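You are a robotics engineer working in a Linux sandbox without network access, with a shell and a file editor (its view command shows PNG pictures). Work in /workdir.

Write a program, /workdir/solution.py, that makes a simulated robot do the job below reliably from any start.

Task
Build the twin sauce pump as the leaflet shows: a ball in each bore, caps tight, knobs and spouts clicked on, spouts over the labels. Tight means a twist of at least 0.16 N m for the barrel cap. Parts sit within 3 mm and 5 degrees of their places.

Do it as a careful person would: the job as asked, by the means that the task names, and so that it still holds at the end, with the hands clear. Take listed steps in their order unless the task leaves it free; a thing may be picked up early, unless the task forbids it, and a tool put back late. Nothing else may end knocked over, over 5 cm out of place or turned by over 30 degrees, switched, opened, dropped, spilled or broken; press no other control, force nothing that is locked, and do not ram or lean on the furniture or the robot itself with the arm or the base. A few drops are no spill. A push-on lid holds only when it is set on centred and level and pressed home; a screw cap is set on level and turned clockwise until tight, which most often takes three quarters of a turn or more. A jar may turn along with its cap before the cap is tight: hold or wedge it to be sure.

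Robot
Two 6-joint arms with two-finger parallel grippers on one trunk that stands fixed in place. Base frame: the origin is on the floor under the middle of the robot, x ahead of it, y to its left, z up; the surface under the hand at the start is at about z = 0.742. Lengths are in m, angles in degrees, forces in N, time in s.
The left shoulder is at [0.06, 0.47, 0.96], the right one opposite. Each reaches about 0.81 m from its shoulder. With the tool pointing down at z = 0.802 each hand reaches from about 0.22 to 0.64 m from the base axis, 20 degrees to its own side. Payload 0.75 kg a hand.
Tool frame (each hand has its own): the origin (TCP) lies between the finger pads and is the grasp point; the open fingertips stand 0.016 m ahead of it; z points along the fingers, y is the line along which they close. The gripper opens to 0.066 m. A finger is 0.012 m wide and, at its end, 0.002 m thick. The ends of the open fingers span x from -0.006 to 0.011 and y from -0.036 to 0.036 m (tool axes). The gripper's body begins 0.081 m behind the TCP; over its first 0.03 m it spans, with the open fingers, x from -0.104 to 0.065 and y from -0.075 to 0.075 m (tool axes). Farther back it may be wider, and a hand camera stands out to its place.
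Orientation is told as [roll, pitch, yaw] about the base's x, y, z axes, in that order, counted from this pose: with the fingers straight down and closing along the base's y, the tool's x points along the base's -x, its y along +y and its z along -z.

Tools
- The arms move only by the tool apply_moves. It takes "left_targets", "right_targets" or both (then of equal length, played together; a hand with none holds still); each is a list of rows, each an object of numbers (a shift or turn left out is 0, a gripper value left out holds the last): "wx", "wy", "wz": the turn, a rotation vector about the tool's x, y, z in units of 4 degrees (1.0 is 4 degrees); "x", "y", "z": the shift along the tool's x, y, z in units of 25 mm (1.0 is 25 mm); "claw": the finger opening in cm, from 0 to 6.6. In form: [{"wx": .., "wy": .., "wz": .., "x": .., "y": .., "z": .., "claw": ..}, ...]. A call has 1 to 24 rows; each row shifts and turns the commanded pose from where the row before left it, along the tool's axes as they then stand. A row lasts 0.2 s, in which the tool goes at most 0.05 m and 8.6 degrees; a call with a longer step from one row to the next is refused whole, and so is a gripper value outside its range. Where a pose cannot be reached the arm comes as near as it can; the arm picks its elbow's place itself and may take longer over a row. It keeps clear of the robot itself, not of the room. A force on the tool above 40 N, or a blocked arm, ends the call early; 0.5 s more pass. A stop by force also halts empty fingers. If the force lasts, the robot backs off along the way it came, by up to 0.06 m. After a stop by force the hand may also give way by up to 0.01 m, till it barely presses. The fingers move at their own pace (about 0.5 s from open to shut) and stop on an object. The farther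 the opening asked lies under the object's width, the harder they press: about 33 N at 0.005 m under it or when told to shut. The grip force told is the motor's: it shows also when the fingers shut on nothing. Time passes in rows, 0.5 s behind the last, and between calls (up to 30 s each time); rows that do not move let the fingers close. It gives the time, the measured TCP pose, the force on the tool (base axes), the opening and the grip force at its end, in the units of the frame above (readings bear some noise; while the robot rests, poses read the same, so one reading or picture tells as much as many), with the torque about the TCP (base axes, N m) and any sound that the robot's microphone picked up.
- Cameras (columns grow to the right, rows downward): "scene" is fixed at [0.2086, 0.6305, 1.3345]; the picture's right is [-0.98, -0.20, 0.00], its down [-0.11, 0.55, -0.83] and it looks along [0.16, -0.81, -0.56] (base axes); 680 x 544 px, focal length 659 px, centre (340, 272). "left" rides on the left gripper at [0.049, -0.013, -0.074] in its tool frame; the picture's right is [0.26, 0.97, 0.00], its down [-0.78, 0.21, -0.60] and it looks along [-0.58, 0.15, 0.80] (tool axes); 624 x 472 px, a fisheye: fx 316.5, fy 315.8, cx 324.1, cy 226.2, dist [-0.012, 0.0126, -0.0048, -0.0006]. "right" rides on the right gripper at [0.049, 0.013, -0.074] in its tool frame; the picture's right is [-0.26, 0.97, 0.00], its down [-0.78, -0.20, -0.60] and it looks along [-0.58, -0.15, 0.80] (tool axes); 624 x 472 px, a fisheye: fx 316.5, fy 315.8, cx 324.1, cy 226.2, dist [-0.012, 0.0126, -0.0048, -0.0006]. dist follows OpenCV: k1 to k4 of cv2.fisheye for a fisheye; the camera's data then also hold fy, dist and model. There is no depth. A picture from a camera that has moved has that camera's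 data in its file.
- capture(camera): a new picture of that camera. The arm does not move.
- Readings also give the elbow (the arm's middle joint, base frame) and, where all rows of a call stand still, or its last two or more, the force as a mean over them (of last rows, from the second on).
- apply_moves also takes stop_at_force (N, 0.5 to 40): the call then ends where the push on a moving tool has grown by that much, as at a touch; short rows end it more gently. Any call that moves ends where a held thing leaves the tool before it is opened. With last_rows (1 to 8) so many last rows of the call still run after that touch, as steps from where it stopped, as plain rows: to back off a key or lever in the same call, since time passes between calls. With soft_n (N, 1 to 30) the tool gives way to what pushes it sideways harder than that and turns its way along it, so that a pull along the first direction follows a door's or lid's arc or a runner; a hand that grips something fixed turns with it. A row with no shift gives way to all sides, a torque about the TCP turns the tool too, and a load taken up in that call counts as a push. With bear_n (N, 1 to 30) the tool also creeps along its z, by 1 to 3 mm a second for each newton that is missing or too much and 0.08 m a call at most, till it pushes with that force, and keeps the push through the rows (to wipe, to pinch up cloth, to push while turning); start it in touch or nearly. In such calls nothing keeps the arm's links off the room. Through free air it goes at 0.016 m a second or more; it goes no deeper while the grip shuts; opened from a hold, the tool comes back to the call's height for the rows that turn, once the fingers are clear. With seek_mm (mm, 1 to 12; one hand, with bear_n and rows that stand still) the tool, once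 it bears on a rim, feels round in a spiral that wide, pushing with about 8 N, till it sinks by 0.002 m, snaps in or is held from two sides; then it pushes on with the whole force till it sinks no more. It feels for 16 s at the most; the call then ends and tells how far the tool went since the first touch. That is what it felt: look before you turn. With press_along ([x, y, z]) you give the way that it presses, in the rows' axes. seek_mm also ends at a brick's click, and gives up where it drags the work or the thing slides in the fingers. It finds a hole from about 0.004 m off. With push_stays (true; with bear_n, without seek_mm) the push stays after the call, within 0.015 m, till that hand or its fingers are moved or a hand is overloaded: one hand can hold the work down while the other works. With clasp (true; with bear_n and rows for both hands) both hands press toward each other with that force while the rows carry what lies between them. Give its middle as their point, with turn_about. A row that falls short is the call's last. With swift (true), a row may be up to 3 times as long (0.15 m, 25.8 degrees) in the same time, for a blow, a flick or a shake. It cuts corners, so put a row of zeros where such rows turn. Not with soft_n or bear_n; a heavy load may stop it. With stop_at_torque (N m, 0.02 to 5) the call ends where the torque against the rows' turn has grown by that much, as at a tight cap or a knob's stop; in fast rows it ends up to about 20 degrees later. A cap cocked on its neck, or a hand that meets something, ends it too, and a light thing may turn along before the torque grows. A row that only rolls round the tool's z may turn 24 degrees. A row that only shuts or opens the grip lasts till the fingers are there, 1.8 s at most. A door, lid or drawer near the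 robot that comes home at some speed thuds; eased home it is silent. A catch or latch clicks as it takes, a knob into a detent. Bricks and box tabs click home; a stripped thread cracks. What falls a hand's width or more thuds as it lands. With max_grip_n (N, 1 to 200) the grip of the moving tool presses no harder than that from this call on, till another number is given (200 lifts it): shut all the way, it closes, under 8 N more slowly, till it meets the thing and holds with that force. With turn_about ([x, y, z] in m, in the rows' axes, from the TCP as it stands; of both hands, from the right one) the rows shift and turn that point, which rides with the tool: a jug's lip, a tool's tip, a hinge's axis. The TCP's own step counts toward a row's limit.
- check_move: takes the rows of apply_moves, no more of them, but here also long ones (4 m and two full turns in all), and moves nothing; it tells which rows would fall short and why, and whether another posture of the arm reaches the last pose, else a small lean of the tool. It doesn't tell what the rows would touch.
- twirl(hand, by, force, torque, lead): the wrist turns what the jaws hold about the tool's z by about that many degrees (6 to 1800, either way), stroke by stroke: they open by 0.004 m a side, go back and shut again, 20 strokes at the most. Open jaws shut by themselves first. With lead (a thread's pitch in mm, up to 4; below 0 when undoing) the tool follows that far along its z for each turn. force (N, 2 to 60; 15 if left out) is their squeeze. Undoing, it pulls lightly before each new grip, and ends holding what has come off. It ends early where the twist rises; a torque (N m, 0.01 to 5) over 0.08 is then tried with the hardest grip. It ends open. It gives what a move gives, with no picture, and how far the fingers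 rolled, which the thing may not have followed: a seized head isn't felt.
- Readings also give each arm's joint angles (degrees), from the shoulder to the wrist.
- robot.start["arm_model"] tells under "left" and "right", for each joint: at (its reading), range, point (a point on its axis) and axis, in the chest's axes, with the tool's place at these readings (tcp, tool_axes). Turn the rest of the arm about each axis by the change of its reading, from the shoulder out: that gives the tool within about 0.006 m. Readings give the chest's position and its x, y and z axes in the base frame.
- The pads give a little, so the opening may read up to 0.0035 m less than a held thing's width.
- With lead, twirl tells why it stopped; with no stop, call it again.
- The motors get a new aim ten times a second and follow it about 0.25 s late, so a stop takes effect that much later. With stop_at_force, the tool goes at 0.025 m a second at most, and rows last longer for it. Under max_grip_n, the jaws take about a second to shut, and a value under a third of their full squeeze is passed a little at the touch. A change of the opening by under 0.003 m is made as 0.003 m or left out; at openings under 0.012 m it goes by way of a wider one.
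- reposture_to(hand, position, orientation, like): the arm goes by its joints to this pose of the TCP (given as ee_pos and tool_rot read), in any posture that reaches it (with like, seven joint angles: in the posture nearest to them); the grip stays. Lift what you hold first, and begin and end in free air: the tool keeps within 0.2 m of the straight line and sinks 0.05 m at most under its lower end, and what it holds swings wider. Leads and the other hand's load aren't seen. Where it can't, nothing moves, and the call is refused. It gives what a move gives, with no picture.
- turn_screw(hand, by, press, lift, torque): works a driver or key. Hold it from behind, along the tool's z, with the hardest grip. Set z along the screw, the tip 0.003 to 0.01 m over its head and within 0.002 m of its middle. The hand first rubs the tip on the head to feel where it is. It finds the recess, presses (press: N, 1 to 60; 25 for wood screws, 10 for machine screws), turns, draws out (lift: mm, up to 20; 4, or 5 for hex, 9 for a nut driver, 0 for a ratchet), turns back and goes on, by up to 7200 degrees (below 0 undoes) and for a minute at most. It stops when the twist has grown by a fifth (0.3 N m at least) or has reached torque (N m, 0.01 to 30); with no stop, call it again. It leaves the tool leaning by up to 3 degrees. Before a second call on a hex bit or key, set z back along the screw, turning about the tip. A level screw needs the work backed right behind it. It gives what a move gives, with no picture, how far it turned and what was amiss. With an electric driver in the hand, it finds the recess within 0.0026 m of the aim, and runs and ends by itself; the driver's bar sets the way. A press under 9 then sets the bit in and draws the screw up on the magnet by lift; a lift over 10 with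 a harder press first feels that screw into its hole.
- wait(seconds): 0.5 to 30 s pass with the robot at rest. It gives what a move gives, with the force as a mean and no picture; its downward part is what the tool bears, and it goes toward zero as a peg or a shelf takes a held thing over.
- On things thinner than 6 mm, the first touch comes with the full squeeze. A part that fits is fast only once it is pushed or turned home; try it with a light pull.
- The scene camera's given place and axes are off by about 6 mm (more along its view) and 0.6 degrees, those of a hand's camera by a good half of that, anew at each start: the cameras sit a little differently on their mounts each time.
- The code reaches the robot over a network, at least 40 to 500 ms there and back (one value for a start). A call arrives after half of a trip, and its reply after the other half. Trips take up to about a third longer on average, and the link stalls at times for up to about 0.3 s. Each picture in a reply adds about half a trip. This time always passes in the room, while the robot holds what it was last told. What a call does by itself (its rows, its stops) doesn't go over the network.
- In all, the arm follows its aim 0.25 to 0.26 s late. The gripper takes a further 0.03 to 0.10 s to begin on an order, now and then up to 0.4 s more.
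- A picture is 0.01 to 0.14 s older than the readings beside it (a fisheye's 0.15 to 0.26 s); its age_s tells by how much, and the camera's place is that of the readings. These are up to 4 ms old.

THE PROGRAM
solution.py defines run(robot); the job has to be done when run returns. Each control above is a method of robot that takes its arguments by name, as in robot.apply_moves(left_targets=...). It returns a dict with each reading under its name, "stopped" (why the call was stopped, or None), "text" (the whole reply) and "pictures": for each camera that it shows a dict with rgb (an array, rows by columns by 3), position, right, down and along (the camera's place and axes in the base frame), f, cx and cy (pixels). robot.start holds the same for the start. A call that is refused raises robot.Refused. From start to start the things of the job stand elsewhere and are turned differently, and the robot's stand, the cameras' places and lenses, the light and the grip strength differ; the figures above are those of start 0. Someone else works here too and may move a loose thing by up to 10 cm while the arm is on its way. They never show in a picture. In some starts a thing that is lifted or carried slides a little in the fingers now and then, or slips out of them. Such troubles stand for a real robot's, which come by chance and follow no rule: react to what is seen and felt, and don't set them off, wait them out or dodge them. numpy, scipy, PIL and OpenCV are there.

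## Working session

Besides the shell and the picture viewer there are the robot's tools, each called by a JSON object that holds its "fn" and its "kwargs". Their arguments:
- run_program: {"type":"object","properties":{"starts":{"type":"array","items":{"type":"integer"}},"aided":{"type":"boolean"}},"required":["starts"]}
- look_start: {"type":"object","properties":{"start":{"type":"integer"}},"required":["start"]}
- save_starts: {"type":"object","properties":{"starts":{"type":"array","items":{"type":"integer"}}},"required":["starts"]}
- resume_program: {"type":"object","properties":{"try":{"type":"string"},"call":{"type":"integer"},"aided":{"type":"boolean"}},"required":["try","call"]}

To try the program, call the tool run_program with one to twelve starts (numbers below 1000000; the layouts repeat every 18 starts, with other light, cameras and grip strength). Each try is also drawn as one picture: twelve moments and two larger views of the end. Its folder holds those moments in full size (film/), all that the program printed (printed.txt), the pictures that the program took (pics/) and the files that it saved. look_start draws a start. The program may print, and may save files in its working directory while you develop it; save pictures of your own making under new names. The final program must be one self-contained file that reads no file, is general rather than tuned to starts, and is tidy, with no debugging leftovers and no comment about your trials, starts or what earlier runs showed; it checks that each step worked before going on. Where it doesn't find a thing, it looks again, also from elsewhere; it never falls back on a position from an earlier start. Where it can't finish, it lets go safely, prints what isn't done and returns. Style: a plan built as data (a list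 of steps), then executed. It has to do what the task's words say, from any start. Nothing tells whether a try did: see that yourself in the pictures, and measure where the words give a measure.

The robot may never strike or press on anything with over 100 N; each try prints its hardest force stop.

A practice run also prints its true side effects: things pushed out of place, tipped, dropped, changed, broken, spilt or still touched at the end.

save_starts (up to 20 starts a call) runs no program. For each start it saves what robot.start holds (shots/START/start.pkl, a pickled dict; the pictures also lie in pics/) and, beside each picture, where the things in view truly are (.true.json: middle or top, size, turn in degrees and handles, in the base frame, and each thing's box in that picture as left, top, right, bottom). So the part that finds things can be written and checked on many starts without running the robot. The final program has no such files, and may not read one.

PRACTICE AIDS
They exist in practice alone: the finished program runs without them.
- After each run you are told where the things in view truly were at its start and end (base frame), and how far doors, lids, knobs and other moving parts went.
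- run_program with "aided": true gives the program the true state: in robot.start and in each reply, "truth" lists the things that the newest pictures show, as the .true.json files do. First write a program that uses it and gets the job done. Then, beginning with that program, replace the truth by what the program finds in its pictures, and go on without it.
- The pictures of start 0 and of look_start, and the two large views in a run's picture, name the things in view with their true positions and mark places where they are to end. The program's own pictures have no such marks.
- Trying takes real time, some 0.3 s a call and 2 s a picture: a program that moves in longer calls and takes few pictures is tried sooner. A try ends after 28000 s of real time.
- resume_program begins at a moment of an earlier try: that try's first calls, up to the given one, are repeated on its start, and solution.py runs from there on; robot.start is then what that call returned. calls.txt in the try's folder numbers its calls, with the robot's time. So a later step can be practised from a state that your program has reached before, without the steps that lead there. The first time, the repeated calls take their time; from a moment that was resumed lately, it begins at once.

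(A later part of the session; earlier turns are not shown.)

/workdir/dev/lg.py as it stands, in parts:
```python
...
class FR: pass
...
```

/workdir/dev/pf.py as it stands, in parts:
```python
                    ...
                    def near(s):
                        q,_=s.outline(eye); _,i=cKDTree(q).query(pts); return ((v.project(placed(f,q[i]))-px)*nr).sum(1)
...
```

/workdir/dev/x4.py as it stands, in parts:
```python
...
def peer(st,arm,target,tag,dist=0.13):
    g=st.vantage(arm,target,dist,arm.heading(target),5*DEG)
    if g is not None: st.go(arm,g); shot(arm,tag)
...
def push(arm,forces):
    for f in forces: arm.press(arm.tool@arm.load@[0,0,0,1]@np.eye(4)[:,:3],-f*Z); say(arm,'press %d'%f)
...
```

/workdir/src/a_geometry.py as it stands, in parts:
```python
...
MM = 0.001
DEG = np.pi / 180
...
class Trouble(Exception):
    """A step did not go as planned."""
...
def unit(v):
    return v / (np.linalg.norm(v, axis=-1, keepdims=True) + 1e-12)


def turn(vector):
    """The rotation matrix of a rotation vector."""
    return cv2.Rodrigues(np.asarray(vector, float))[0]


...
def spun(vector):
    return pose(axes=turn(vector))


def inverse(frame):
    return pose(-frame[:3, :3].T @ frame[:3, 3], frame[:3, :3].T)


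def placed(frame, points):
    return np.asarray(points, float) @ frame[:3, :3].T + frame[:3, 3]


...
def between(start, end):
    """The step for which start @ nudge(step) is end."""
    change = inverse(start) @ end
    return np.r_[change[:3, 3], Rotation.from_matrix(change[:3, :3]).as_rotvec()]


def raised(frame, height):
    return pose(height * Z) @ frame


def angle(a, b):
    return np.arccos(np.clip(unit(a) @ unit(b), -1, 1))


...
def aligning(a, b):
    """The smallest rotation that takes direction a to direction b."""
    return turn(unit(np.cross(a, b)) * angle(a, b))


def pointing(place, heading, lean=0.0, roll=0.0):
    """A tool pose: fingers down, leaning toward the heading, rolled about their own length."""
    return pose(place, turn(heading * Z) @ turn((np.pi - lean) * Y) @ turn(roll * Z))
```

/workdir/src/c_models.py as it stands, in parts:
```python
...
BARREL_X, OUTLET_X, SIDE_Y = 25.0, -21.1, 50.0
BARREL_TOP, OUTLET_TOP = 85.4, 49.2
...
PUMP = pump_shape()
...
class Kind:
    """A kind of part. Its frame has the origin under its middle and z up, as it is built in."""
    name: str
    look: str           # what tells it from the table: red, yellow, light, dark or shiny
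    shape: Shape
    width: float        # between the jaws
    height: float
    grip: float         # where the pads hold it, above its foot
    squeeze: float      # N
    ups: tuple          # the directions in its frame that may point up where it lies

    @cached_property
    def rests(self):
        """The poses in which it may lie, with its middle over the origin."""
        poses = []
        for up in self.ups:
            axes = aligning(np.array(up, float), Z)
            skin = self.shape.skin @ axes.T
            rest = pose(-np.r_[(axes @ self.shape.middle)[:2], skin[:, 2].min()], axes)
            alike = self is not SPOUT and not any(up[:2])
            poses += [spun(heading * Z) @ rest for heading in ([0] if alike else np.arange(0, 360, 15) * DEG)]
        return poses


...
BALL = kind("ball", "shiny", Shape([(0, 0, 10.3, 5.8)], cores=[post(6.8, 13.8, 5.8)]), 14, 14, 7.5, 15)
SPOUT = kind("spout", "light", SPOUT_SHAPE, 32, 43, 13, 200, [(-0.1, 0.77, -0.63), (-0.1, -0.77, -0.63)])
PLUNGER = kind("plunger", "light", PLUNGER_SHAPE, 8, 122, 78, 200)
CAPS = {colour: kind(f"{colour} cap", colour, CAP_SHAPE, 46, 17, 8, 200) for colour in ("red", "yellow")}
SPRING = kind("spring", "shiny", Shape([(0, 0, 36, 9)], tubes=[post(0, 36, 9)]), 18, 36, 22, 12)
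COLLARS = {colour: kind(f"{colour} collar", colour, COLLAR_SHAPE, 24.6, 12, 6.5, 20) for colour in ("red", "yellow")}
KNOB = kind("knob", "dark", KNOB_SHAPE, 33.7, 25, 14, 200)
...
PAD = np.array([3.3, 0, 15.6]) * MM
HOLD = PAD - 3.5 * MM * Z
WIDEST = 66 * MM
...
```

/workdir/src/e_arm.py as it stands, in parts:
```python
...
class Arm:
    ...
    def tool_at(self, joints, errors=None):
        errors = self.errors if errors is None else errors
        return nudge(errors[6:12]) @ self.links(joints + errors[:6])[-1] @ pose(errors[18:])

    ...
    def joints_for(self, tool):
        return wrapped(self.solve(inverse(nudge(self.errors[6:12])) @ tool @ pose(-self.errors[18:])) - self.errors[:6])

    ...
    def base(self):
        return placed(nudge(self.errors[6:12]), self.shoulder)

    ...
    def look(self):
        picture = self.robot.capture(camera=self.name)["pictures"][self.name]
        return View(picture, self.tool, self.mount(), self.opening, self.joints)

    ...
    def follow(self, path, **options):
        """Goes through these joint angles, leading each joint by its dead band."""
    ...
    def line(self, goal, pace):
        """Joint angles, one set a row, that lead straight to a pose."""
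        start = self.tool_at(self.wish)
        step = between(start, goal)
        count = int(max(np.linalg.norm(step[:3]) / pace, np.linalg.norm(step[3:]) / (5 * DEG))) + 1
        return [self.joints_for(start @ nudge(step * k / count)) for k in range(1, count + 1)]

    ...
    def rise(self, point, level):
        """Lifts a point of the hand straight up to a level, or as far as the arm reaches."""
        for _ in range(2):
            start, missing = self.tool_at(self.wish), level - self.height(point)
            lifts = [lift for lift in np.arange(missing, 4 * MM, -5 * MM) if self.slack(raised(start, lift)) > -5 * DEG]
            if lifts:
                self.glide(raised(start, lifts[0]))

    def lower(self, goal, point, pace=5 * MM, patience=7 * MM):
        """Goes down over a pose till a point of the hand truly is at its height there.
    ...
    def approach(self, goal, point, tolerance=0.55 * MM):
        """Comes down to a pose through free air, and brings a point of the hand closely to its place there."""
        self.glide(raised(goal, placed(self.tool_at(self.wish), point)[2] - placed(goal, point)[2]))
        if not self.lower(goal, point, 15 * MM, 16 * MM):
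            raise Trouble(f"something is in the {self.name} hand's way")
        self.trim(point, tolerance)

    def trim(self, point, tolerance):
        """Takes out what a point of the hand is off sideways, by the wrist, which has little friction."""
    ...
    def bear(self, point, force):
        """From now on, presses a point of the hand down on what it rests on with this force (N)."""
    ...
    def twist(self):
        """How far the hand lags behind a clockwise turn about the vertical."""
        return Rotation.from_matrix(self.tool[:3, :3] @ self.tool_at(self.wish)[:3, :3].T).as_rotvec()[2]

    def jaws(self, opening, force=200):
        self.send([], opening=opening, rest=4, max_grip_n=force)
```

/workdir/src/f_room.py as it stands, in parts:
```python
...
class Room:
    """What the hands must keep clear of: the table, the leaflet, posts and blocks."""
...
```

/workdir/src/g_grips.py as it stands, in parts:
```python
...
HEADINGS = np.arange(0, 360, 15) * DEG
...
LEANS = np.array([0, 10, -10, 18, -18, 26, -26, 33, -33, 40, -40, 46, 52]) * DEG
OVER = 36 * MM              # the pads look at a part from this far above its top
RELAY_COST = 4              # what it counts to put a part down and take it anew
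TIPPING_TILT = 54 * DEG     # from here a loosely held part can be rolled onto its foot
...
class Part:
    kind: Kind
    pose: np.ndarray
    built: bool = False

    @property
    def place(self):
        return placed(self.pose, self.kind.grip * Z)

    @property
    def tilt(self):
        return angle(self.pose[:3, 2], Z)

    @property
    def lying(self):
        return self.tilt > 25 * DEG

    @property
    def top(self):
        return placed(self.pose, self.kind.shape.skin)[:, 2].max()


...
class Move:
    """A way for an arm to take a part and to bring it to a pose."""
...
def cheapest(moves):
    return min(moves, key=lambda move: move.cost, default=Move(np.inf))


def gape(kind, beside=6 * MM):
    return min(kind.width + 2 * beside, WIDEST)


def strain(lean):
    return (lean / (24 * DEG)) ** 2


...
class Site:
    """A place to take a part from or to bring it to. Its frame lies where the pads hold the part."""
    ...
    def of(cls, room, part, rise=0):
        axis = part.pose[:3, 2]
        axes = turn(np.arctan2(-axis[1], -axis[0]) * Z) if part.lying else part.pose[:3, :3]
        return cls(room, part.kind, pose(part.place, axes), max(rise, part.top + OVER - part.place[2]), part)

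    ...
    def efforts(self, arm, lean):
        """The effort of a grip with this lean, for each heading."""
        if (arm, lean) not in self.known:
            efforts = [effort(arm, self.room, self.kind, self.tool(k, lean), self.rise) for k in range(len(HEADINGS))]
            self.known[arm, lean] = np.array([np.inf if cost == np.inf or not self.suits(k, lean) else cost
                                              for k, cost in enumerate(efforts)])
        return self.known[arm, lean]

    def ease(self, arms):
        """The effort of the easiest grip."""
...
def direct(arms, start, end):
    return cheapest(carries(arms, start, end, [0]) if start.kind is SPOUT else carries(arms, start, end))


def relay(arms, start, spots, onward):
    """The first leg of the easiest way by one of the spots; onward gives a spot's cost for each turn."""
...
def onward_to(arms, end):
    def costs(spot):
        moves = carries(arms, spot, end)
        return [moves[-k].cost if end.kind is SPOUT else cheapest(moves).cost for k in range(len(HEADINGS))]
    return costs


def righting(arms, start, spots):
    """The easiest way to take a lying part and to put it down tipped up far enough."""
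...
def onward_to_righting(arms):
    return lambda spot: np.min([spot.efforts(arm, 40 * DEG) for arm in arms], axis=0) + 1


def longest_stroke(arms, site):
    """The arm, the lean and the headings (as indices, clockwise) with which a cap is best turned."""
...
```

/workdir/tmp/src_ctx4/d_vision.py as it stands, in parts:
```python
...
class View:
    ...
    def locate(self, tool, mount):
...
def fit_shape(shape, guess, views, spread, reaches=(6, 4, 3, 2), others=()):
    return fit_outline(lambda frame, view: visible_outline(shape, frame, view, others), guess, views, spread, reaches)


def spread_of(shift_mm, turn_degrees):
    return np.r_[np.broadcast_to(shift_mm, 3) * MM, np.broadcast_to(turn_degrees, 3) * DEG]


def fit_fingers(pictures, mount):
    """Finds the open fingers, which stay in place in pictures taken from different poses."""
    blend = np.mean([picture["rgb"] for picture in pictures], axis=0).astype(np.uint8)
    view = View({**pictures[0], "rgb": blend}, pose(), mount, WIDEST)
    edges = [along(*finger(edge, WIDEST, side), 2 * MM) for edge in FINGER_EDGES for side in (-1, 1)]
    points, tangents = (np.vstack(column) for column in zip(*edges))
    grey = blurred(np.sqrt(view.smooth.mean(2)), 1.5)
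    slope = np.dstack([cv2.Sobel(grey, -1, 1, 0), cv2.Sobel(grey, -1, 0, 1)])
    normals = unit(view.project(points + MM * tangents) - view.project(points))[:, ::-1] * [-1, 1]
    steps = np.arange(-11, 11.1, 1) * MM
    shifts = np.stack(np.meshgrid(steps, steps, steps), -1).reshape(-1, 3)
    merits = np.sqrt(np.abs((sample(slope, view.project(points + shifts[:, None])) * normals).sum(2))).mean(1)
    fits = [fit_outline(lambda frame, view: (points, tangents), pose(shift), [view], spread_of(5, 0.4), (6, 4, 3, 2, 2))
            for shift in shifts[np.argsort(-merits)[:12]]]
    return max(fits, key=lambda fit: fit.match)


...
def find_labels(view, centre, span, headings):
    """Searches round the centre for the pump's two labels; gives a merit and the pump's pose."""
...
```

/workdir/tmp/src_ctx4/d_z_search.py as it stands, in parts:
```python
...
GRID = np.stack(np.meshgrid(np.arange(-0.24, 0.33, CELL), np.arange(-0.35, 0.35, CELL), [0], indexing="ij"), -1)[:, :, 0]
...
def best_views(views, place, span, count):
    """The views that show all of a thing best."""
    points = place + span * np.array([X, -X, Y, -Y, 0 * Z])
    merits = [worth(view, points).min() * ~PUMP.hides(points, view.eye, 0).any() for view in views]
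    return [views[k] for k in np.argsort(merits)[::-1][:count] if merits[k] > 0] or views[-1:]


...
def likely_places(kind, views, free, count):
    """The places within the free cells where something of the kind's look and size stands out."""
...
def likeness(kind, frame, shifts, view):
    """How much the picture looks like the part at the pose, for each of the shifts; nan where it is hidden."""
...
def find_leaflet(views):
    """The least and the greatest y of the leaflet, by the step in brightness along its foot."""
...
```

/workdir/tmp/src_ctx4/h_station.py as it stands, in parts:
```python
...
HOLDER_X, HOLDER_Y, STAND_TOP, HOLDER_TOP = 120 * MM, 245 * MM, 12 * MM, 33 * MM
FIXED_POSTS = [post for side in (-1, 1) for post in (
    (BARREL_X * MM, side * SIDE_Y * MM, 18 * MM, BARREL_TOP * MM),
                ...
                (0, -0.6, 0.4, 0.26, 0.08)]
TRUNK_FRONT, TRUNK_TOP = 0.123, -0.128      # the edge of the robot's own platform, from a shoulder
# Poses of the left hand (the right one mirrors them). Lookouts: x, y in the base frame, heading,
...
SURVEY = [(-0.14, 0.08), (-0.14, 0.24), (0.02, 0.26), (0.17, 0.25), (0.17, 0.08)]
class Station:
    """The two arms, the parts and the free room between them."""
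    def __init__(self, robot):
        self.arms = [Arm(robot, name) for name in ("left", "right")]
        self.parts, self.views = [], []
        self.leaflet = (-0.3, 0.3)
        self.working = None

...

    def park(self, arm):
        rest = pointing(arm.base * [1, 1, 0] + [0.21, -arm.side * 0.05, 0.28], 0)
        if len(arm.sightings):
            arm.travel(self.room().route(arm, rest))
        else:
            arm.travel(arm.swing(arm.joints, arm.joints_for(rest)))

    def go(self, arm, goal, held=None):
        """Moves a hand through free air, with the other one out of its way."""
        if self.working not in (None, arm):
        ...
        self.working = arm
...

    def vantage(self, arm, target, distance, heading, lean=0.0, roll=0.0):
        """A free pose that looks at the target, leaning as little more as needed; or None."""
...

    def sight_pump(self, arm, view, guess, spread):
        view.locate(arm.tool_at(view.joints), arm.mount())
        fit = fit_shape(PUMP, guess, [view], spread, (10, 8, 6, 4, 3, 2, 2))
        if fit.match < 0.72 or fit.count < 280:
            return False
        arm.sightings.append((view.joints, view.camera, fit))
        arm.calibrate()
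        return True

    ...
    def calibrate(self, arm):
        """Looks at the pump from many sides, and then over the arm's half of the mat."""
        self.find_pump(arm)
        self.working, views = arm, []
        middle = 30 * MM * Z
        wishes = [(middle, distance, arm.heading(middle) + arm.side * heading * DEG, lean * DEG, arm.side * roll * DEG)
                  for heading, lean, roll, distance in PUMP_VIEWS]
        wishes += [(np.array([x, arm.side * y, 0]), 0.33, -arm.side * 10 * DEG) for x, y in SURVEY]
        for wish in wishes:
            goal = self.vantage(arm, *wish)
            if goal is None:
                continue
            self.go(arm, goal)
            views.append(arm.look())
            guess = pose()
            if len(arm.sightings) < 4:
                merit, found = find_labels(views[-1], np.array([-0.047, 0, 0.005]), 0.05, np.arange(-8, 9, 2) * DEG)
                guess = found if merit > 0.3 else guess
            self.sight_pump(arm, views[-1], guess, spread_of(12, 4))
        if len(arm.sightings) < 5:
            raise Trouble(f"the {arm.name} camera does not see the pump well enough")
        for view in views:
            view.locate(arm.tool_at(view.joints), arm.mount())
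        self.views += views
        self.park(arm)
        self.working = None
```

```bash
cd /workdir; python3 - <<'E'
p='src/c_models.py'; s=open(p).read()
s=s.replace('''            axes = aligning(np.array(up, float), Z)
            skin = self.shape.skin @ axes.T
            rest = pose(-np.r_[(axes @ self.shape.middle)[:2], skin[:, 2].min()], axes)
''','''            rest = self.grounded(pose(axes=aligning(np.array(up, float), Z)) @ pose(-self.shape.middle))
''')
s=s.replace('''    @cached_property
    def rests(self):''','''    def grounded(self, frame):
        """The pose raised or lowered so that the part touches the mat."""
        return raised(frame, -min(frame[2, 3], placed(frame, self.shape.skin)[:, 2].min()))

    @cached_property
    def rests(self):''')
open(p,'w').write(s)

p='src/h_station.py'; s=open(p).read()
a=s.index("FIXED_POSTS ="); b=s.index("TRUNK_FRONT,")
s=s[:a]+'''HOLDERS = [(HOLDER_X, side * HOLDER_Y, 19 * MM, HOLDER_TOP) for side in (-1, 1)]
# The two stands, and the next station's things.
FIXED_BLOCKS = [(0.122, 0.195, 0.023, 0.073, STAND_TOP), (0.122, -0.195, 0.023, 0.073, STAND_TOP), (0, -0.6, 0.4, 0.26, 0.08)]
ON_TABLE = (GRID[..., 0] > -0.215) & (np.abs(GRID[..., 1]) < 0.322)
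SPOTS = np.array([(x, y, 0) for x in np.arange(-0.15, 0.07, 0.015) for y in np.arange(-0.255, 0.26, 0.015)])
'''+s[b:]
a=s.index("        self.parts, self.views = [], []"); b=s.index("    def park(")
s=s[:a]+'''        self.pump = pose()
        self.parts = [Part(PLUNGER, pose((x, y, STAND_TOP))) for x, y, _, _ in HOLDERS]
        self.leaflet = (-0.3, 0.3)
        self.working = None

    def room(self, *without, planned=()):
        """The room as it is but for some parts, and with some that are yet to be built in."""
        parts = [part for part in [*self.parts, *planned] if part not in without]
        posts = HOLDERS + PUMP.posts(self.pump) + [post for part in parts for post in part.kind.shape.posts(part.pose)]
        plate = (*self.pump[:2, 3], 0.056, 0.09, 0.006)
        shoulder = max((arm.base for arm in self.arms if arm.sightings), key=lambda base: base[0])
        trunk = (shoulder[0] - 0.2, 0, 0.2 + TRUNK_FRONT, 1, shoulder[2] + TRUNK_TOP)
        return Room(posts, FIXED_BLOCKS + [plate, trunk], self.leaflet)

    def spots(self, room, kind, height, count=12):
        """Free places on the mat where a part may be put down, spread as widely as they go."""
        gaps = room.gaps(SPOTS) - (62 * MM if kind is SPOUT else kind.width / 2 + 24 * MM)
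        free = SPOTS[gaps >= min(0, np.sort(gaps)[-4])]
        chosen = [free[np.linalg.norm(free - [-0.1, 0, 0], axis=1).argmin()]]
        while len(chosen) < min(count, len(free)):
            chosen.append(free[np.linalg.norm(free[:, None] - chosen, axis=2).min(1).argmax()])
        return [Site(room, kind, pose(place + height * Z), kind.height + OVER - height) for place in chosen]

    # Moving about

'''+s[b:]
s=s.replace('''    def sight_pump(self, arm, view, guess, spread):''','''    def peer(self, target, distance, lean=0.0):
        """A picture of the target by the arm that gets there best, or None."""
        for arm in sorted(self.arms, key=lambda arm: np.linalg.norm(arm.base - target) - 0.1 * (arm is self.working)):
            for heading in (arm.heading(target), 0):
                goal = self.vantage(arm, target, distance, heading, lean)
                if goal is not None:
                    self.go(arm, goal)
                    return arm.look()
        return None

    # Calibrating

    def sight_pump(self, arm, view, guess, spread):''')
s=s.replace('''        self.views += views
        self.park(arm)
        self.working = None''','''        self.park(arm)
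        self.working = None
        return views

    # Keeping track of things

    def search(self, kinds, views, *without):
        """The likeliest parts of these kinds on the free table (a kind for each part), with their likeness."""
        free = ON_TABLE & (self.room(*without).gaps(GRID.reshape(-1, 3)).reshape(ON_TABLE.shape) > 4 * MM)
        candidates = []
        for kind in dict.fromkeys(kinds):
            count, reach, spacing = (4, 21 * MM, 3 * MM) if kind is SPOUT else (7, 0.4 * kind.width + 3 * MM, 1.5 * MM)
            for place in likely_places(kind, views, free, len(kinds) + 4):
                seen_in = best_views(views, place + kind.shape.middle[2] * Z, 0.7 * kind.shape.span, count)
                merit, frame = locate(kind, [pose(place) @ rest for rest in kind.rests], seen_in, reach, spacing)
                candidates.append((merit, Part(kind, frame)))
        wanted, found = list(kinds), []
        for merit, part in sorted(candidates, key=lambda candidate: -candidate[0]):
            apart = all(np.hypot(*(part.middle - other.middle)[:2]) > (part.kind.width + other.kind.width) / 2 for _, other in found)
            if part.kind in wanted and apart:
                wanted.remove(part.kind)
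                found.append((merit, part))
        return found

    def survey(self, kinds):
        """Calibrates the arms, and finds the leaflet and the loose parts."""
        self.park(self.arms[1])
        views = [view for arm in self.arms for view in self.calibrate(arm)]
        self.leaflet = find_leaflet(views)
        for looks in (("red", "yellow"), ("dark", "light"), ("shiny",)):
            self.parts += [part for _, part in self.search([kind for kind in kinds if kind.look in looks], views)]

    def seek(self, kind, near):
        """Looks for a part that is not where it was thought to be: near that place, then all over the table."""
        views, found = [], []
        close = [near * [1, 1, 0] + shift for shift in 0.07 * np.array([X, Y, -X, -Y])]
        halves = [[np.array([x, side * y, 0]) for x, y in SURVEY] for side in sorted((1, -1), key=lambda side: -side * near[1])]
        for targets, distance in ((close, 0.24), (halves[0], 0.3), (halves[1], 0.3)):
            for arm in self.arms:
                arm.jaws(WIDEST)
            views += [view for view in (self.peer(target, distance) for target in targets) if view]
            found = self.search([kind], views) if views else []
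            if found and found[0][0] > 0.55:
                break
        if not found or found[0][0] < 0.33:
            raise Trouble(f"a {kind.name} is not to be found")
        self.parts.append(found[0][1])
        return found[0][1]

    def others(self, part):
        return [(other.kind.shape, other.pose) for other in self.parts if other is not part]

    def sight(self, part, view):
        """Measures a loose part in a close picture; tells whether it is there."""
        kind, guesses = part.kind, [part.pose]
        if kind is BALL:
            merit, frame = locate(kind, guesses, [view], 14 * MM, 0.5 * MM)
            part.pose = frame
            return merit > 0.5
        if kind is SPOUT:
            guesses += [pose(part.middle * [1, 1, 0]) @ rest for rest in kind.rests]
        if kind is not PLUNGER:
            reach, spacing = (24 * MM, 2 * MM) if kind is SPOUT else (14 * MM, 1 * MM)
            located = sorted((locate(kind, [guess], [view], reach, spacing) for guess in guesses), key=lambda entry: -entry[0])
            guesses = [frame for merit, frame in located[:4] if merit > 0.25]
        spread = steps_about(kind.shape.middle, spread_of((2, 2, 1), (5, 5, 8 if kind is SPOUT else 0.01)))
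        fits = [fit_shape(kind.shape, guess, [view], steps_in(guess, spread), (8, 6, 4, 3, 2, 2), self.others(part)) for guess in guesses]
        fit = max(fits, key=lambda fit: fit.match, default=None)
        if fit is None or fit.match < (0.3 if kind is PLUNGER else 0.5):
            return False
        part.pose = fit.pose
        if part.tilt < 4 * DEG:
            upright = levelled(part.pose, kind.shape.middle)
            spread = spread_of((2, 2, 0.5), (0.1, 0.1, 3 if kind is SPOUT else 0.01))
            part.pose = fit_shape(kind.shape, upright, [view], spread, (3, 2, 2), self.others(part)).pose
        return True

    def track_pump(self, view):
        """Follows the pump, which stands loose on the mat."""
        others, spread = self.others(None), spread_of((3, 3, 0.3), (0.1, 0.1, 2))
        fit = fit_shape(PUMP, self.pump, [view], spread, (6, 4, 3, 2, 2), others)
        if fit.count < 150:
            return
        if fit.match < 0.5:
            _, guess = find_labels(view, self.pump[:3, 3], 0.18, np.arange(-30, 31, 2) * DEG)
            fit = fit_shape(PUMP, self.pump if guess is None else guess, [view], spread_of(8, 3), (10, 8, 6, 4, 3, 2, 2), others)
            if fit.match < 0.5:
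                return
        moved = levelled(fit.pose)
        moved[2, 3] = 0
        for part in self.parts:
            if part.built:
                part.pose = moved @ inverse(self.pump) @ part.pose
        self.pump = moved

''')
open(p,'w').write(s)

p='src/a_geometry.py'; s=open(p).read()
s=s.replace('''def pointing(''','''def levelled(frame, point=np.zeros(3)):
    """The pose turned upright about one of its points."""
    return pose(placed(frame, point), aligning(frame[:3, 2], Z) @ frame[:3, :3]) @ pose(-point)


def pointing(''')
open(p,'w').write(s)

p='src/d_vision.py'; s=open(p).read()
s=s.replace('''def fit_fingers(''','''def spread_about(frame, pivot, spread):
    """A spread that is given along and about the axes of a pivot, as steps of the frame."""
    pivot = inverse(frame) @ pivot
    axes = pivot[:3, :3]
    return np.block([[axes, np.cross(pivot[:3, 3], axes.T).T], [0 * axes, axes]]) * spread


def fit_fingers(''')
open(p,'w').write(s)
p='src/h_station.py'; s=open(p).read()
s=s.replace('''        spread = steps_about(kind.shape.middle, spread_of((2, 2, 1), (5, 5, 8 if kind is SPOUT else 0.01)))
        fits = [fit_shape(kind.shape, guess, [view], steps_in(guess, spread), (8, 6, 4, 3, 2, 2), self.others(part)) for guess in guesses]
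''','''        spread = spread_of((2, 2, 1), (5, 5, 8 if kind is SPOUT else 0.01))
        fits = [fit_shape(kind.shape, guess, [view], spread_about(guess, pose(placed(guess, kind.shape.middle)), spread),
                          (8, 6, 4, 3, 2, 2), self.others(part)) for guess in guesses]
''')
open(p,'w').write(s)
p='src/g_grips.py'; s=open(p).read()
s=s.replace('''    @property
    def tilt(self):''','''    @property
    def middle(self):
        return placed(self.pose, self.kind.shape.middle)

    @property
    def tilt(self):''')
open(p,'w').write(s)
E
cat > src/i_builder.py <<'E'

# ---------------------------------------------------------------------------------------------
# Building
# ---------------------------------------------------------------------------------------------

HOVER = 26 * MM             # a part waits this far above the place where it first touches
CARRY = 55 * MM             # a part is lifted this high before it is carried off
RETRY_OFFSETS = np.array([(0, 0, 0), (0, 0, 0), (1.5, 0, 0), (-0.8, 1.3, 0), (-0.8, -1.3, 0)]) * MM
PINCH_FORCES, TOP_FORCES = (8, 12, 16, 20), (12, 17, 22, 26, 30)
SCREW_FORCE = 11
TIGHT_TWIST = 2 * DEG       # the wrist gives way this far at about 0.3 N m


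@dataclass(frozen=True)
class Seat:
    """A part's place on the pump, with the heights of its foot there."""
    kind: Kind
    x: float
    y: float
    entries: tuple      # where it has to find a hole or a rod
    rest: float         # where it comes to rest when it is set on
    home: float         # where it is in the end

    def pose(self, height):
        return pose(np.array([self.x, self.y, height]) * MM)


class Builder:
    """Takes the parts, builds them in and checks them."""

    def __init__(self, robot):
        self.station = Station(robot)
        self.arms = self.station.arms
        self.held = None
        self.seated = {}            # the part on each seat
        self.fastened = set()

    # Handling a part

    def grasp(self, arm, part, tool):
        """Comes down round a part from above and shuts the jaws on it."""
        kind = part.kind
        arm.jaws(gape(kind))
        arm.approach(raised(tool, part.top + 8 * MM - part.place[2]), HOLD, 1.5 * MM)
        if not arm.lower(tool, HOLD, 9 * MM, 10 * MM):
            raise Trouble(f"the fingers do not get down beside the {kind.name}")
        arm.trim(HOLD, 1.2 * MM)
        self.shut(arm, part)

    def shut(self, arm, part):
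        arm.jaws(0, part.kind.squeeze)
        if not self.holds(arm, part):
            raise Trouble(f"the jaws miss the {part.kind.name}")
        load = inverse(arm.tool) @ part.pose
        arm.load = pose(-placed(load, part.kind.grip * Z)[1] * Y) @ load

    def holds(self, arm, part):
        return -4 * MM < arm.opening - part.kind.width < 2 * MM

    def take(self, arm, part, grip):
        """Looks at a part and takes it; False if it lies so differently that the grip has to be chosen anew."""
        expected = part.pose
        arm.jaws(gape(part.kind, 15 * MM))
        self.station.go(arm, raised(expected @ grip, part.top + OVER - part.place[2]))
        if not self.station.sight(part, arm.look()):
            self.station.parts.remove(part)
            self.station.seek(part.kind, placed(expected, part.kind.shape.middle))
            return False
        change = between(expected @ grip, part.pose @ grip)
        if np.linalg.norm(change[:3]) > 6 * MM or np.linalg.norm(change[3:]) > 7 * DEG:
            return False
        self.grasp(arm, part, part.pose @ grip)
        self.held = part
        arm.rise(arm.load[:3, 3], CARRY + part.pose[2, 3])
        return True

    def hover(self, arm, part, goal):
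        """Carries the held part to a pose, and measures there how it sits in the fingers and where the pump is."""
        kind = part.kind
        self.station.go(arm, goal @ inverse(arm.load), part)
        view = arm.look()
        if not self.holds(arm, part):
            raise Trouble(f"the {kind.name} has slipped")
        if kind is not BALL:
            frame = arm.tool @ arm.load
            fits = [fit_shape(kind.shape, frame, [view], spread_about(frame, arm.tool @ pose(HOLD), spread), reaches)
                    for spread, reaches in ((spread_of((1.2, 0.3, 0.5), (0.5, 1, 1)), (5, 4, 3, 2, 2)),
                                            (spread_of((3, 0.4, 3), (1, 8, 3)), (16, 12, 8, 6, 4, 3, 2, 2)))]
            fit = fits[1] if fits[1].match > fits[0].match + 0.12 else fits[0]
            if fit.match < 0.35:
                raise Trouble(f"the {kind.name} sits askew in the fingers")
            arm.load = inverse(arm.tool) @ fit.pose
        lay, part.pose = part.pose, arm.tool @ arm.load
        self.station.track_pump(view)
        part.pose = lay

    def release(self, arm, part, top):
        """Opens the jaws and lifts them clear of what reaches up to the top."""
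        arm.jaws(gape(part.kind, 5 * MM))
        self.held = arm.load = None
        arm.rise(HOLD, top + OVER - 8 * MM)

    def put_down(self, arm, part, goal):
        """Puts the held part on the table. One that is still tilted is rolled onto its foot."""
        kind, tilt = part.kind, angle(goal[:3, 2], Z)
        goal = kind.grounded(levelled(goal, kind.grip * Z) if tilt < 15 * DEG else goal)
        self.hover(arm, part, raised(goal, 35 * MM))
        tool, foot = goal @ inverse(arm.load), arm.load[:3, 3]
        arm.approach(raised(tool, 8 * MM), foot, 2 * MM)
        arm.lower(raised(tool, -1 * MM), foot, patience=5 * MM)
        part.pose = arm.tool @ arm.load
        if 15 * DEG < tilt < TIPPING_TILT + 12 * DEG:
            self.roll_up(arm, part)
        part.pose = kind.grounded(part.pose)
        self.release(arm, part, part.top)

    def roll_up(self, arm, part):
        """Loosens the grip till the part hinges in it, and leads it over its rim onto its foot."""
        up = part.pose[:3, 2]
        hinge = unit(np.cross(up, Z))
        rim = part.pose[:3, 3] + part.kind.width / 2 * np.cross(up, hinge)
        arm.jaws(0, 4)
        start = arm.tool_at(arm.wish)
        reach = placed(arm.tool, HOLD) - rim
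        turns = np.linspace(0, part.tilt - 8 * DEG, 10)[1:]
        arm.follow([arm.joints_for(pose(turn(hinge * by) @ reach - reach - MM * Z) @ start) for by in turns], rest=1)
        part.pose = pose(rim) @ spun(hinge * part.tilt) @ pose(-rim) @ part.pose

    def recover(self):
        """After trouble, puts back what the hand still carries and lifts the hand clear."""
        arm, part = self.station.working, self.held
        if arm is None:
            return
        if arm.push.any():
            arm.bear(HOLD, 0)
        if part and arm.opening > 5 * MM:
            arm.rise(arm.load[:3, 3], arm.height(arm.load[:3, 3]) + 0.07)
            tool = part.pose @ inverse(arm.load)
            self.station.go(arm, raised(tool, 40 * MM), part)
            arm.lower(tool, HOLD)
        self.held = arm.load = None
        arm.jaws(min(arm.opening + 12 * MM, WIDEST))
        arm.rise(HOLD, arm.height(HOLD) + 0.07)

    # Getting a part to the pump

    def loose(self, seat):
        """The loose parts that fit a seat, those on its own side first."""
        parts = [part for part in self.station.parts if part.kind is seat.kind and not part.built]
        return sorted(parts, key=lambda part: -part.place[1] * seat.y)

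    def site(self, room, seat):
        part = Part(seat.kind, self.station.pump @ seat.pose(seat.rest))
        return Site.of(room, part, (seat.entries[0] - seat.rest) * MM + HOVER)

    def next_move(self, part, seat):
        """The move that brings a part to its seat or nearer to that, and whether it is the last one."""
        room, kind = self.station.room(part), part.kind
        start = Site.of(room, part)
        if part.lying:
            spots = self.station.spots(room, kind, np.hypot(kind.grip, kind.width / 2))
            move, onward = righting(self.arms, start, spots), onward_to_righting(self.arms)
        else:
            spots, end = self.station.spots(room, kind, kind.grip), self.site(room, seat)
            move, onward = direct(self.arms, start, end), onward_to(self.arms, end)
        best = cheapest([move, relay(self.arms, start, spots, onward)]) if move.cost > RELAY_COST + 1.5 else move
        return best, best is move and not part.lying

    def carry_out(self, part, move):
        """Takes the part as the move says; gives the pose that it is to go to, or None."""
        grip = inverse(part.pose) @ move.taking
        return move.setting @ inverse(grip) if self.take(move.arm, part, grip) else None

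    def fetch(self, seat):
        """Takes a part so that it can go to the seat, by way of the table where that is needed."""
        part = None
        for _ in range(10):
            if not self.loose(seat):
                self.station.seek(seat.kind, self.station.pump[:3, 3])
            for part in sorted(self.loose(seat), key=lambda other: other is not part):
                move, last = self.next_move(part, seat)
                if move.cost < np.inf:
                    break
            else:
                raise Trouble(f"no hand gets at the {seat.kind.name}")
            goal = self.carry_out(part, move)
            if goal is not None and last:
                return move.arm, part, inverse(self.station.pump) @ goal
            if goal is not None:
                self.put_down(move.arm, part, goal)
        raise Trouble(f"the {seat.kind.name} does not come to hand")

    def insert(self, seat):
        """Fetches a part and lowers it onto its seat; the hand still holds it there."""
        arm, part, on_pump = self.fetch(seat)

        def at(height):
            return raised(self.station.pump @ on_pump, (height - seat.rest) * MM)

        for offset in RETRY_OFFSETS:
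            self.hover(arm, part, raised(at(seat.entries[0]), HOVER))
            foot = arm.load[:3, 3]
            first, *later, last = (pose(offset) @ at(height) @ inverse(arm.load)
                                   for height in (*np.add(seat.entries, 3), seat.rest))
            arm.snapped = False
            arm.approach(first, foot)
            for tool in later:
                if arm.lower(tool, foot):
                    arm.trim(foot, 0.7 * MM)
            arm.lower(last, foot)
            if arm.height(foot) < (seat.rest + 3) * MM:
                part.pose, part.built = at(seat.rest), True
                self.seated[seat], self.held = part, None
                return arm, part
            arm.rise(foot, seat.entries[0] * MM + HOVER)
        raise Trouble(f"the {seat.kind.name} does not go on")

    def column(self, seat):
        """The height of all that stands on a seat's place."""
        return max(seat.entries[0] * MM, self.seated[seat].top)

    # Fastening

    def press(self, arm, seat, point, forces):
        """Presses harder and harder till the part snaps in."""
        for force in forces:
            if not arm.snapped:
                arm.bear(point, force)
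        arm.bear(point, 0)
        if arm.snapped:
            self.fastened.add(seat)
            self.seated[seat].pose[2, 3] = seat.home * MM

    def press_on_top(self, seat):
        """Presses a part home with the fingertips, one on each side of its middle."""
        part = self.seated[seat]
        top, opening = (21 * MM, 20 * MM) if part.kind is SPOUT else (part.kind.height, 12 * MM)
        site = Site(self.station.room(part), part.kind, part.pose @ pose((top + 3.5 * MM) * Z), 40 * MM)
        headings = (0, len(HEADINGS) // 2) if part.kind is SPOUT else range(len(HEADINGS))
        move = cheapest(Move(strain(lean) + site.efforts(arm, lean)[k], arm, site.tool(k, lean))
                        for lean in LEANS[:7] for arm in self.arms for k in headings)
        if move.cost == np.inf:
            raise Trouble(f"no hand gets on top of the {part.kind.name}")
        arm = move.arm
        self.station.go(arm, raised(move.taking, 40 * MM))
        arm.jaws(opening)
        arm.snapped = False
        arm.approach(raised(move.taking, 20 * MM), PAD)
        arm.lower(raised(move.taking, -3 * MM), PAD, 4 * MM, 5 * MM)
        self.press(arm, seat, PAD, TOP_FORCES)
        arm.rise(HOLD, self.column(seat) + OVER)

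    def stroke(self, arm, tools):
        """Turns the held cap through these poses under a push; gives the number of steps till it resists, or None."""
        arm.bear(HOLD, SCREW_FORCE)
        idle, level = arm.twist(), arm.tool_at(arm.wish)[2, 3]
        for count, tool in enumerate(tools[1:], 1):
            level = min(level, arm.tool[2, 3])
            arm.follow(arm.line(raised(tool, level - tool[2, 3]), 8 * MM), rest=1)
            if arm.twist() - idle > TIGHT_TWIST:
                return count
        return None

    def tighten(self, seat):
        """Screws a cap down stroke by stroke, till it resists at once in a fresh grip."""
        station, part = self.station, self.seated[seat]
        arm, lean, indices = longest_stroke(self.arms, Site.of(station.room(part), part, self.column(seat) + 15 * MM - part.place[2]))
        if arm is None:
            raise Trouble(f"no hand can turn the {part.kind.name}")

        def tools():
            site = Site.of(None, Part(part.kind, pose(part.pose[:3, 3]) @ spun(heading * Z)))
            return [site.tool(k, lean) @ pose(HOLD[0] * X) for k in indices]

        heading = np.arctan2(part.pose[1, 0], part.pose[0, 0])
        arm.jaws(gape(part.kind, 8 * MM))
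        station.go(arm, raised(tools()[0], self.column(seat) + 15 * MM - part.place[2]))
        turned = 0
        while turned < 1200 * DEG:
            station.track_pump(arm.look())
            self.grasp(arm, part, tools()[0])
            count = self.stroke(arm, tools())
            steps = count or len(indices) - 1
            turned += steps * HEADINGS[1]
            part.pose[2, 3] = max(seat.home * MM, seat.rest * MM - turned / (2 * np.pi) * 3 * MM)
            arm.bear(HOLD, 0)
            arm.jaws(gape(part.kind, 8 * MM))
            arm.load = None
            if count is not None and count <= 2:
                arm.rise(HOLD, self.column(seat) + 20 * MM)
                self.fastened.add(seat)
                part.pose[2, 3] = seat.home * MM
                return
            back = 4 if count else len(indices)
            arm.follow([arm.joints_for(raised(tool, 18 * MM)) for tool in tools()[steps::-1]], rest=3)
        raise Trouble(f"the {part.kind.name} does not get tight")

    # Checking

    def check(self, seat, height):
        """Makes sure by a picture that the part sits on its seat, at this height."""
        station, part = self.station, self.seated[seat]
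        if part.kind is BALL:
            part.pose = station.pump @ seat.pose(height)
            view = station.peer(part.middle, 0.2, 14 * DEG)
            return
        view = station.working.look()
        station.track_pump(view)
        guess = station.pump @ seat.pose(height)
        fit = fit_shape(part.kind.shape, guess, [view], spread_of((1, 1, 2), (1, 1, 3)), (8, 6, 4, 3, 2, 2), station.others(part))
        self.report(seat, guess, fit)

    def report(self, *_):
        pass

    # The steps

    def get_ready(self, seats):
        self.station.survey([seat.kind for seat in seats if seat.kind is not PLUNGER])

    def make_room(self, seats):
        """Brings forward the parts that the pump will hem in once it has grown."""
        station = self.station
        planned = [Part(seat.kind, station.pump @ seat.pose(seat.home)) for seat in seats]
        for part in [part for part in station.parts if not part.built and part.kind is not PLUNGER]:
            last = max(k for k, seat in enumerate(seats) if seat.kind is part.kind)
            for _ in range(3):
                if part not in station.parts:
                    break
                start = Site.of(station.room(part), part)
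                later = station.room(part, *[other for other in station.parts if other.kind is PLUNGER], planned=planned[:last])
                if Site.of(later, part).ease(self.arms) <= start.ease(self.arms) + RELAY_COST:
                    break
                spots = station.spots(station.room(part, planned=planned[:last]), part.kind, part.kind.grip)
                move = relay(self.arms, start, spots, onward_to(self.arms, self.site(later, seats[last])))
                goal = self.carry_out(part, move) if move.cost < np.inf else None
                if goal is not None:
                    self.put_down(move.arm, part, goal)

    def set_on(self, seat):
        if seat not in self.seated:
            arm, part = self.insert(seat)
            self.release(arm, part, self.column(seat))
        self.check(seat, seat.home)

    def click_on(self, seat):
        if seat not in self.seated:
            arm, part = self.insert(seat)
            self.press(arm, seat, arm.load[:3, 3], PINCH_FORCES)
            self.release(arm, part, self.column(seat))
        if seat not in self.fastened:
            self.check(seat, seat.rest)
            self.press_on_top(seat)
        self.check(seat, seat.home)
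        if seat not in self.fastened:
            raise Trouble(f"the {seat.kind.name} does not click")

    def screw_on(self, seat):
        if seat not in self.seated:
            arm, part = self.insert(seat)
            self.release(arm, part, self.column(seat))
            self.check(seat, seat.rest)
        if seat not in self.fastened:
            self.tighten(seat)
        self.check(seat, seat.home)

    def finish(self, _):
        if self.station.working:
            self.station.park(self.station.working)

E
cat > src/j_plan.py <<'E'

# ---------------------------------------------------------------------------------------------
# The plan, in the leaflet's order
# ---------------------------------------------------------------------------------------------

SIDES = {"red": SIDE_Y, "yellow": -SIDE_Y}      # ketchup and mustard
ROD_TOP = 152.0
BALL_SEATS = [Seat(BALL, x, y, (rim + 2,), rim + 2, home) for y in SIDES.values()
              for x, rim, home in ((BARREL_X, BARREL_TOP, 12), (OUTLET_X, OUTLET_TOP, 22))]
SPOUT_SEATS = [Seat(SPOUT, OUTLET_X, y, (OUTLET_TOP,), 40, 38) for y in SIDES.values()]
PLUNGER_SEATS = [Seat(PLUNGER, BARREL_X, y, (BARREL_TOP,), 30, 30) for y in SIDES.values()]
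CAP_SEATS = [Seat(CAPS[colour], BARREL_X, y, (ROD_TOP - 12, BARREL_TOP + 2), 80, 74) for colour, y in SIDES.items()]
SPRING_SEATS = [Seat(SPRING, BARREL_X, y, (ROD_TOP,), 91, 91) for y in SIDES.values()]
COLLAR_SEATS = [Seat(COLLARS[colour], BARREL_X, y, (ROD_TOP,), 127, 127) for colour, y in SIDES.items()]
KNOB_SEATS = [Seat(KNOB, BARREL_X, y, (ROD_TOP,), 144, 143) for y in SIDES.values()]
TALL_SEATS = PLUNGER_SEATS + CAP_SEATS + SPRING_SEATS + COLLAR_SEATS + KNOB_SEATS
SEATS = BALL_SEATS + SPOUT_SEATS + TALL_SEATS


def steps_for(verb, action, seats):
    return [(f"{verb} the {seat.kind.name} at x = {seat.x:.0f}, y = {seat.y:.0f} mm", action, seat) for seat in seats]


PLAN = [
    ("find the pump and the parts", Builder.get_ready, SEATS),
    *steps_for("put in", Builder.set_on, BALL_SEATS),
    *steps_for("click on", Builder.click_on, SPOUT_SEATS),
    ("bring forward the parts behind the pump", Builder.make_room, TALL_SEATS),
    *steps_for("put in", Builder.set_on, PLUNGER_SEATS),
    *steps_for("screw on", Builder.screw_on, CAP_SEATS),
    *steps_for("put on", Builder.set_on, SPRING_SEATS + COLLAR_SEATS),
    *steps_for("click on", Builder.click_on, KNOB_SEATS),
    ("take the hands away", Builder.finish, SEATS),
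]
ATTEMPTS = 4


def carry_through(robot, builder, step):
    """Does a step, anew after trouble; tells whether it worked."""
    text, action, subject = step
    for _ in range(ATTEMPTS):
        try:
            action(builder, subject)
            return True
        except (Trouble, robot.Refused) as trouble:
            print(f"Trouble with '{text}': {trouble}")
        try:
            builder.recover()
        except (Trouble, robot.Refused) as trouble:
            print(f"Trouble in backing off: {trouble}")
    return False


def run(robot):
    builder = Builder(robot)
    for number, step in enumerate(PLAN):
        if not carry_through(robot, builder, step):
            carry_through(robot, builder, PLAN[-1])
            print("Not done:", "; ".join(text for text, _, _ in PLAN[number:-1]))
            return
    print("The pump is built.")
E
sed -i 's/(ROD_TOP - 12, BARREL_TOP + 2)/(ROD_TOP, BARREL_TOP + 2)/' src/j_plan.py
python3 build.py && cd dev && cat > t41.py <<'E'
# offline: search + planner on surveyed layouts
from lg import *
import sys
def builder(k,search=True):
    R,A,vs,T=survey(k); r=FR(); r.start=R.L['start']; b=Builder(r); st=b.station
    for a in st.arms: a.errors=A[a.name].errors; a.sightings=[None]*9
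    st.leaflet=find_leaflet(vs); kinds=[s.kind for s in SEATS if s.kind is not PLUNGER]; out=[]
    for looks in (("red", "yellow"), ("dark", "light"), ("shiny",)):
        f=st.search([kind for kind in kinds if kind.look in looks], vs); st.parts+=[p for _,p in f]
        for m,p in f:
            tt=min(T,key=lambda t:np.linalg.norm((t[1]-p.middle)[:2])); d=np.linalg.norm((tt[1]-p.middle)[:2])/MM; ok=tt[0].split()[-1]==p.kind.name.split()[-1]
            if not ok or d>2.6 or m<0.5: out.append('%s %.2f %s %.1f'%(p.kind.name,m,'' if ok else 'WRONG '+tt[0],d))
    print(k,len(st.parts),out); pickle.dump([(p.kind.name,p.pose) for p in st.parts]+[st.leaflet,[a.errors for a in st.arms],r.start],open('/workdir/tmp/L%d.pkl'%k,'wb'))
for k in map(int,sys.argv[1:]): builder(k)
E
(python3 t41.py 0 1 2 3 4 5 6 7 > /tmp/a.txt 2>&1 & python3 t41.py 8 9 12 13 14 15 16 > /tmp/b.txt 2>&1; wait; cat /tmp/a.txt /tmp/b.txt)
```

```text
0 16 ['spring 0.48  1.1']
1 16 ['ball 0.47  3.6']
2 16 ['spout 0.56  3.6', 'ball 0.41  3.0']
3 16 ['spout 0.67  3.6', 'ball 0.54  3.0']
4 16 ['spout 0.49  1.0']
5 16 ['spring 0.45  2.5']
6 16 ['ball 0.41  3.8']
7 16 ['spout 0.47  1.0', 'ball 0.66  2.7']
8 16 ['spout 0.69  3.0', 'ball 0.43  3.0']
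9 16 ['ball 0.47  3.0']
12 16 ['ball 0.46  3.0']
13 16 ['spout 0.70  2.8', 'ball 0.60 WRONG spout 27.4', 'ball 0.59  2.9']
14 16 []
15 16 []
16 16 ['spout 0.49  3.2']
```

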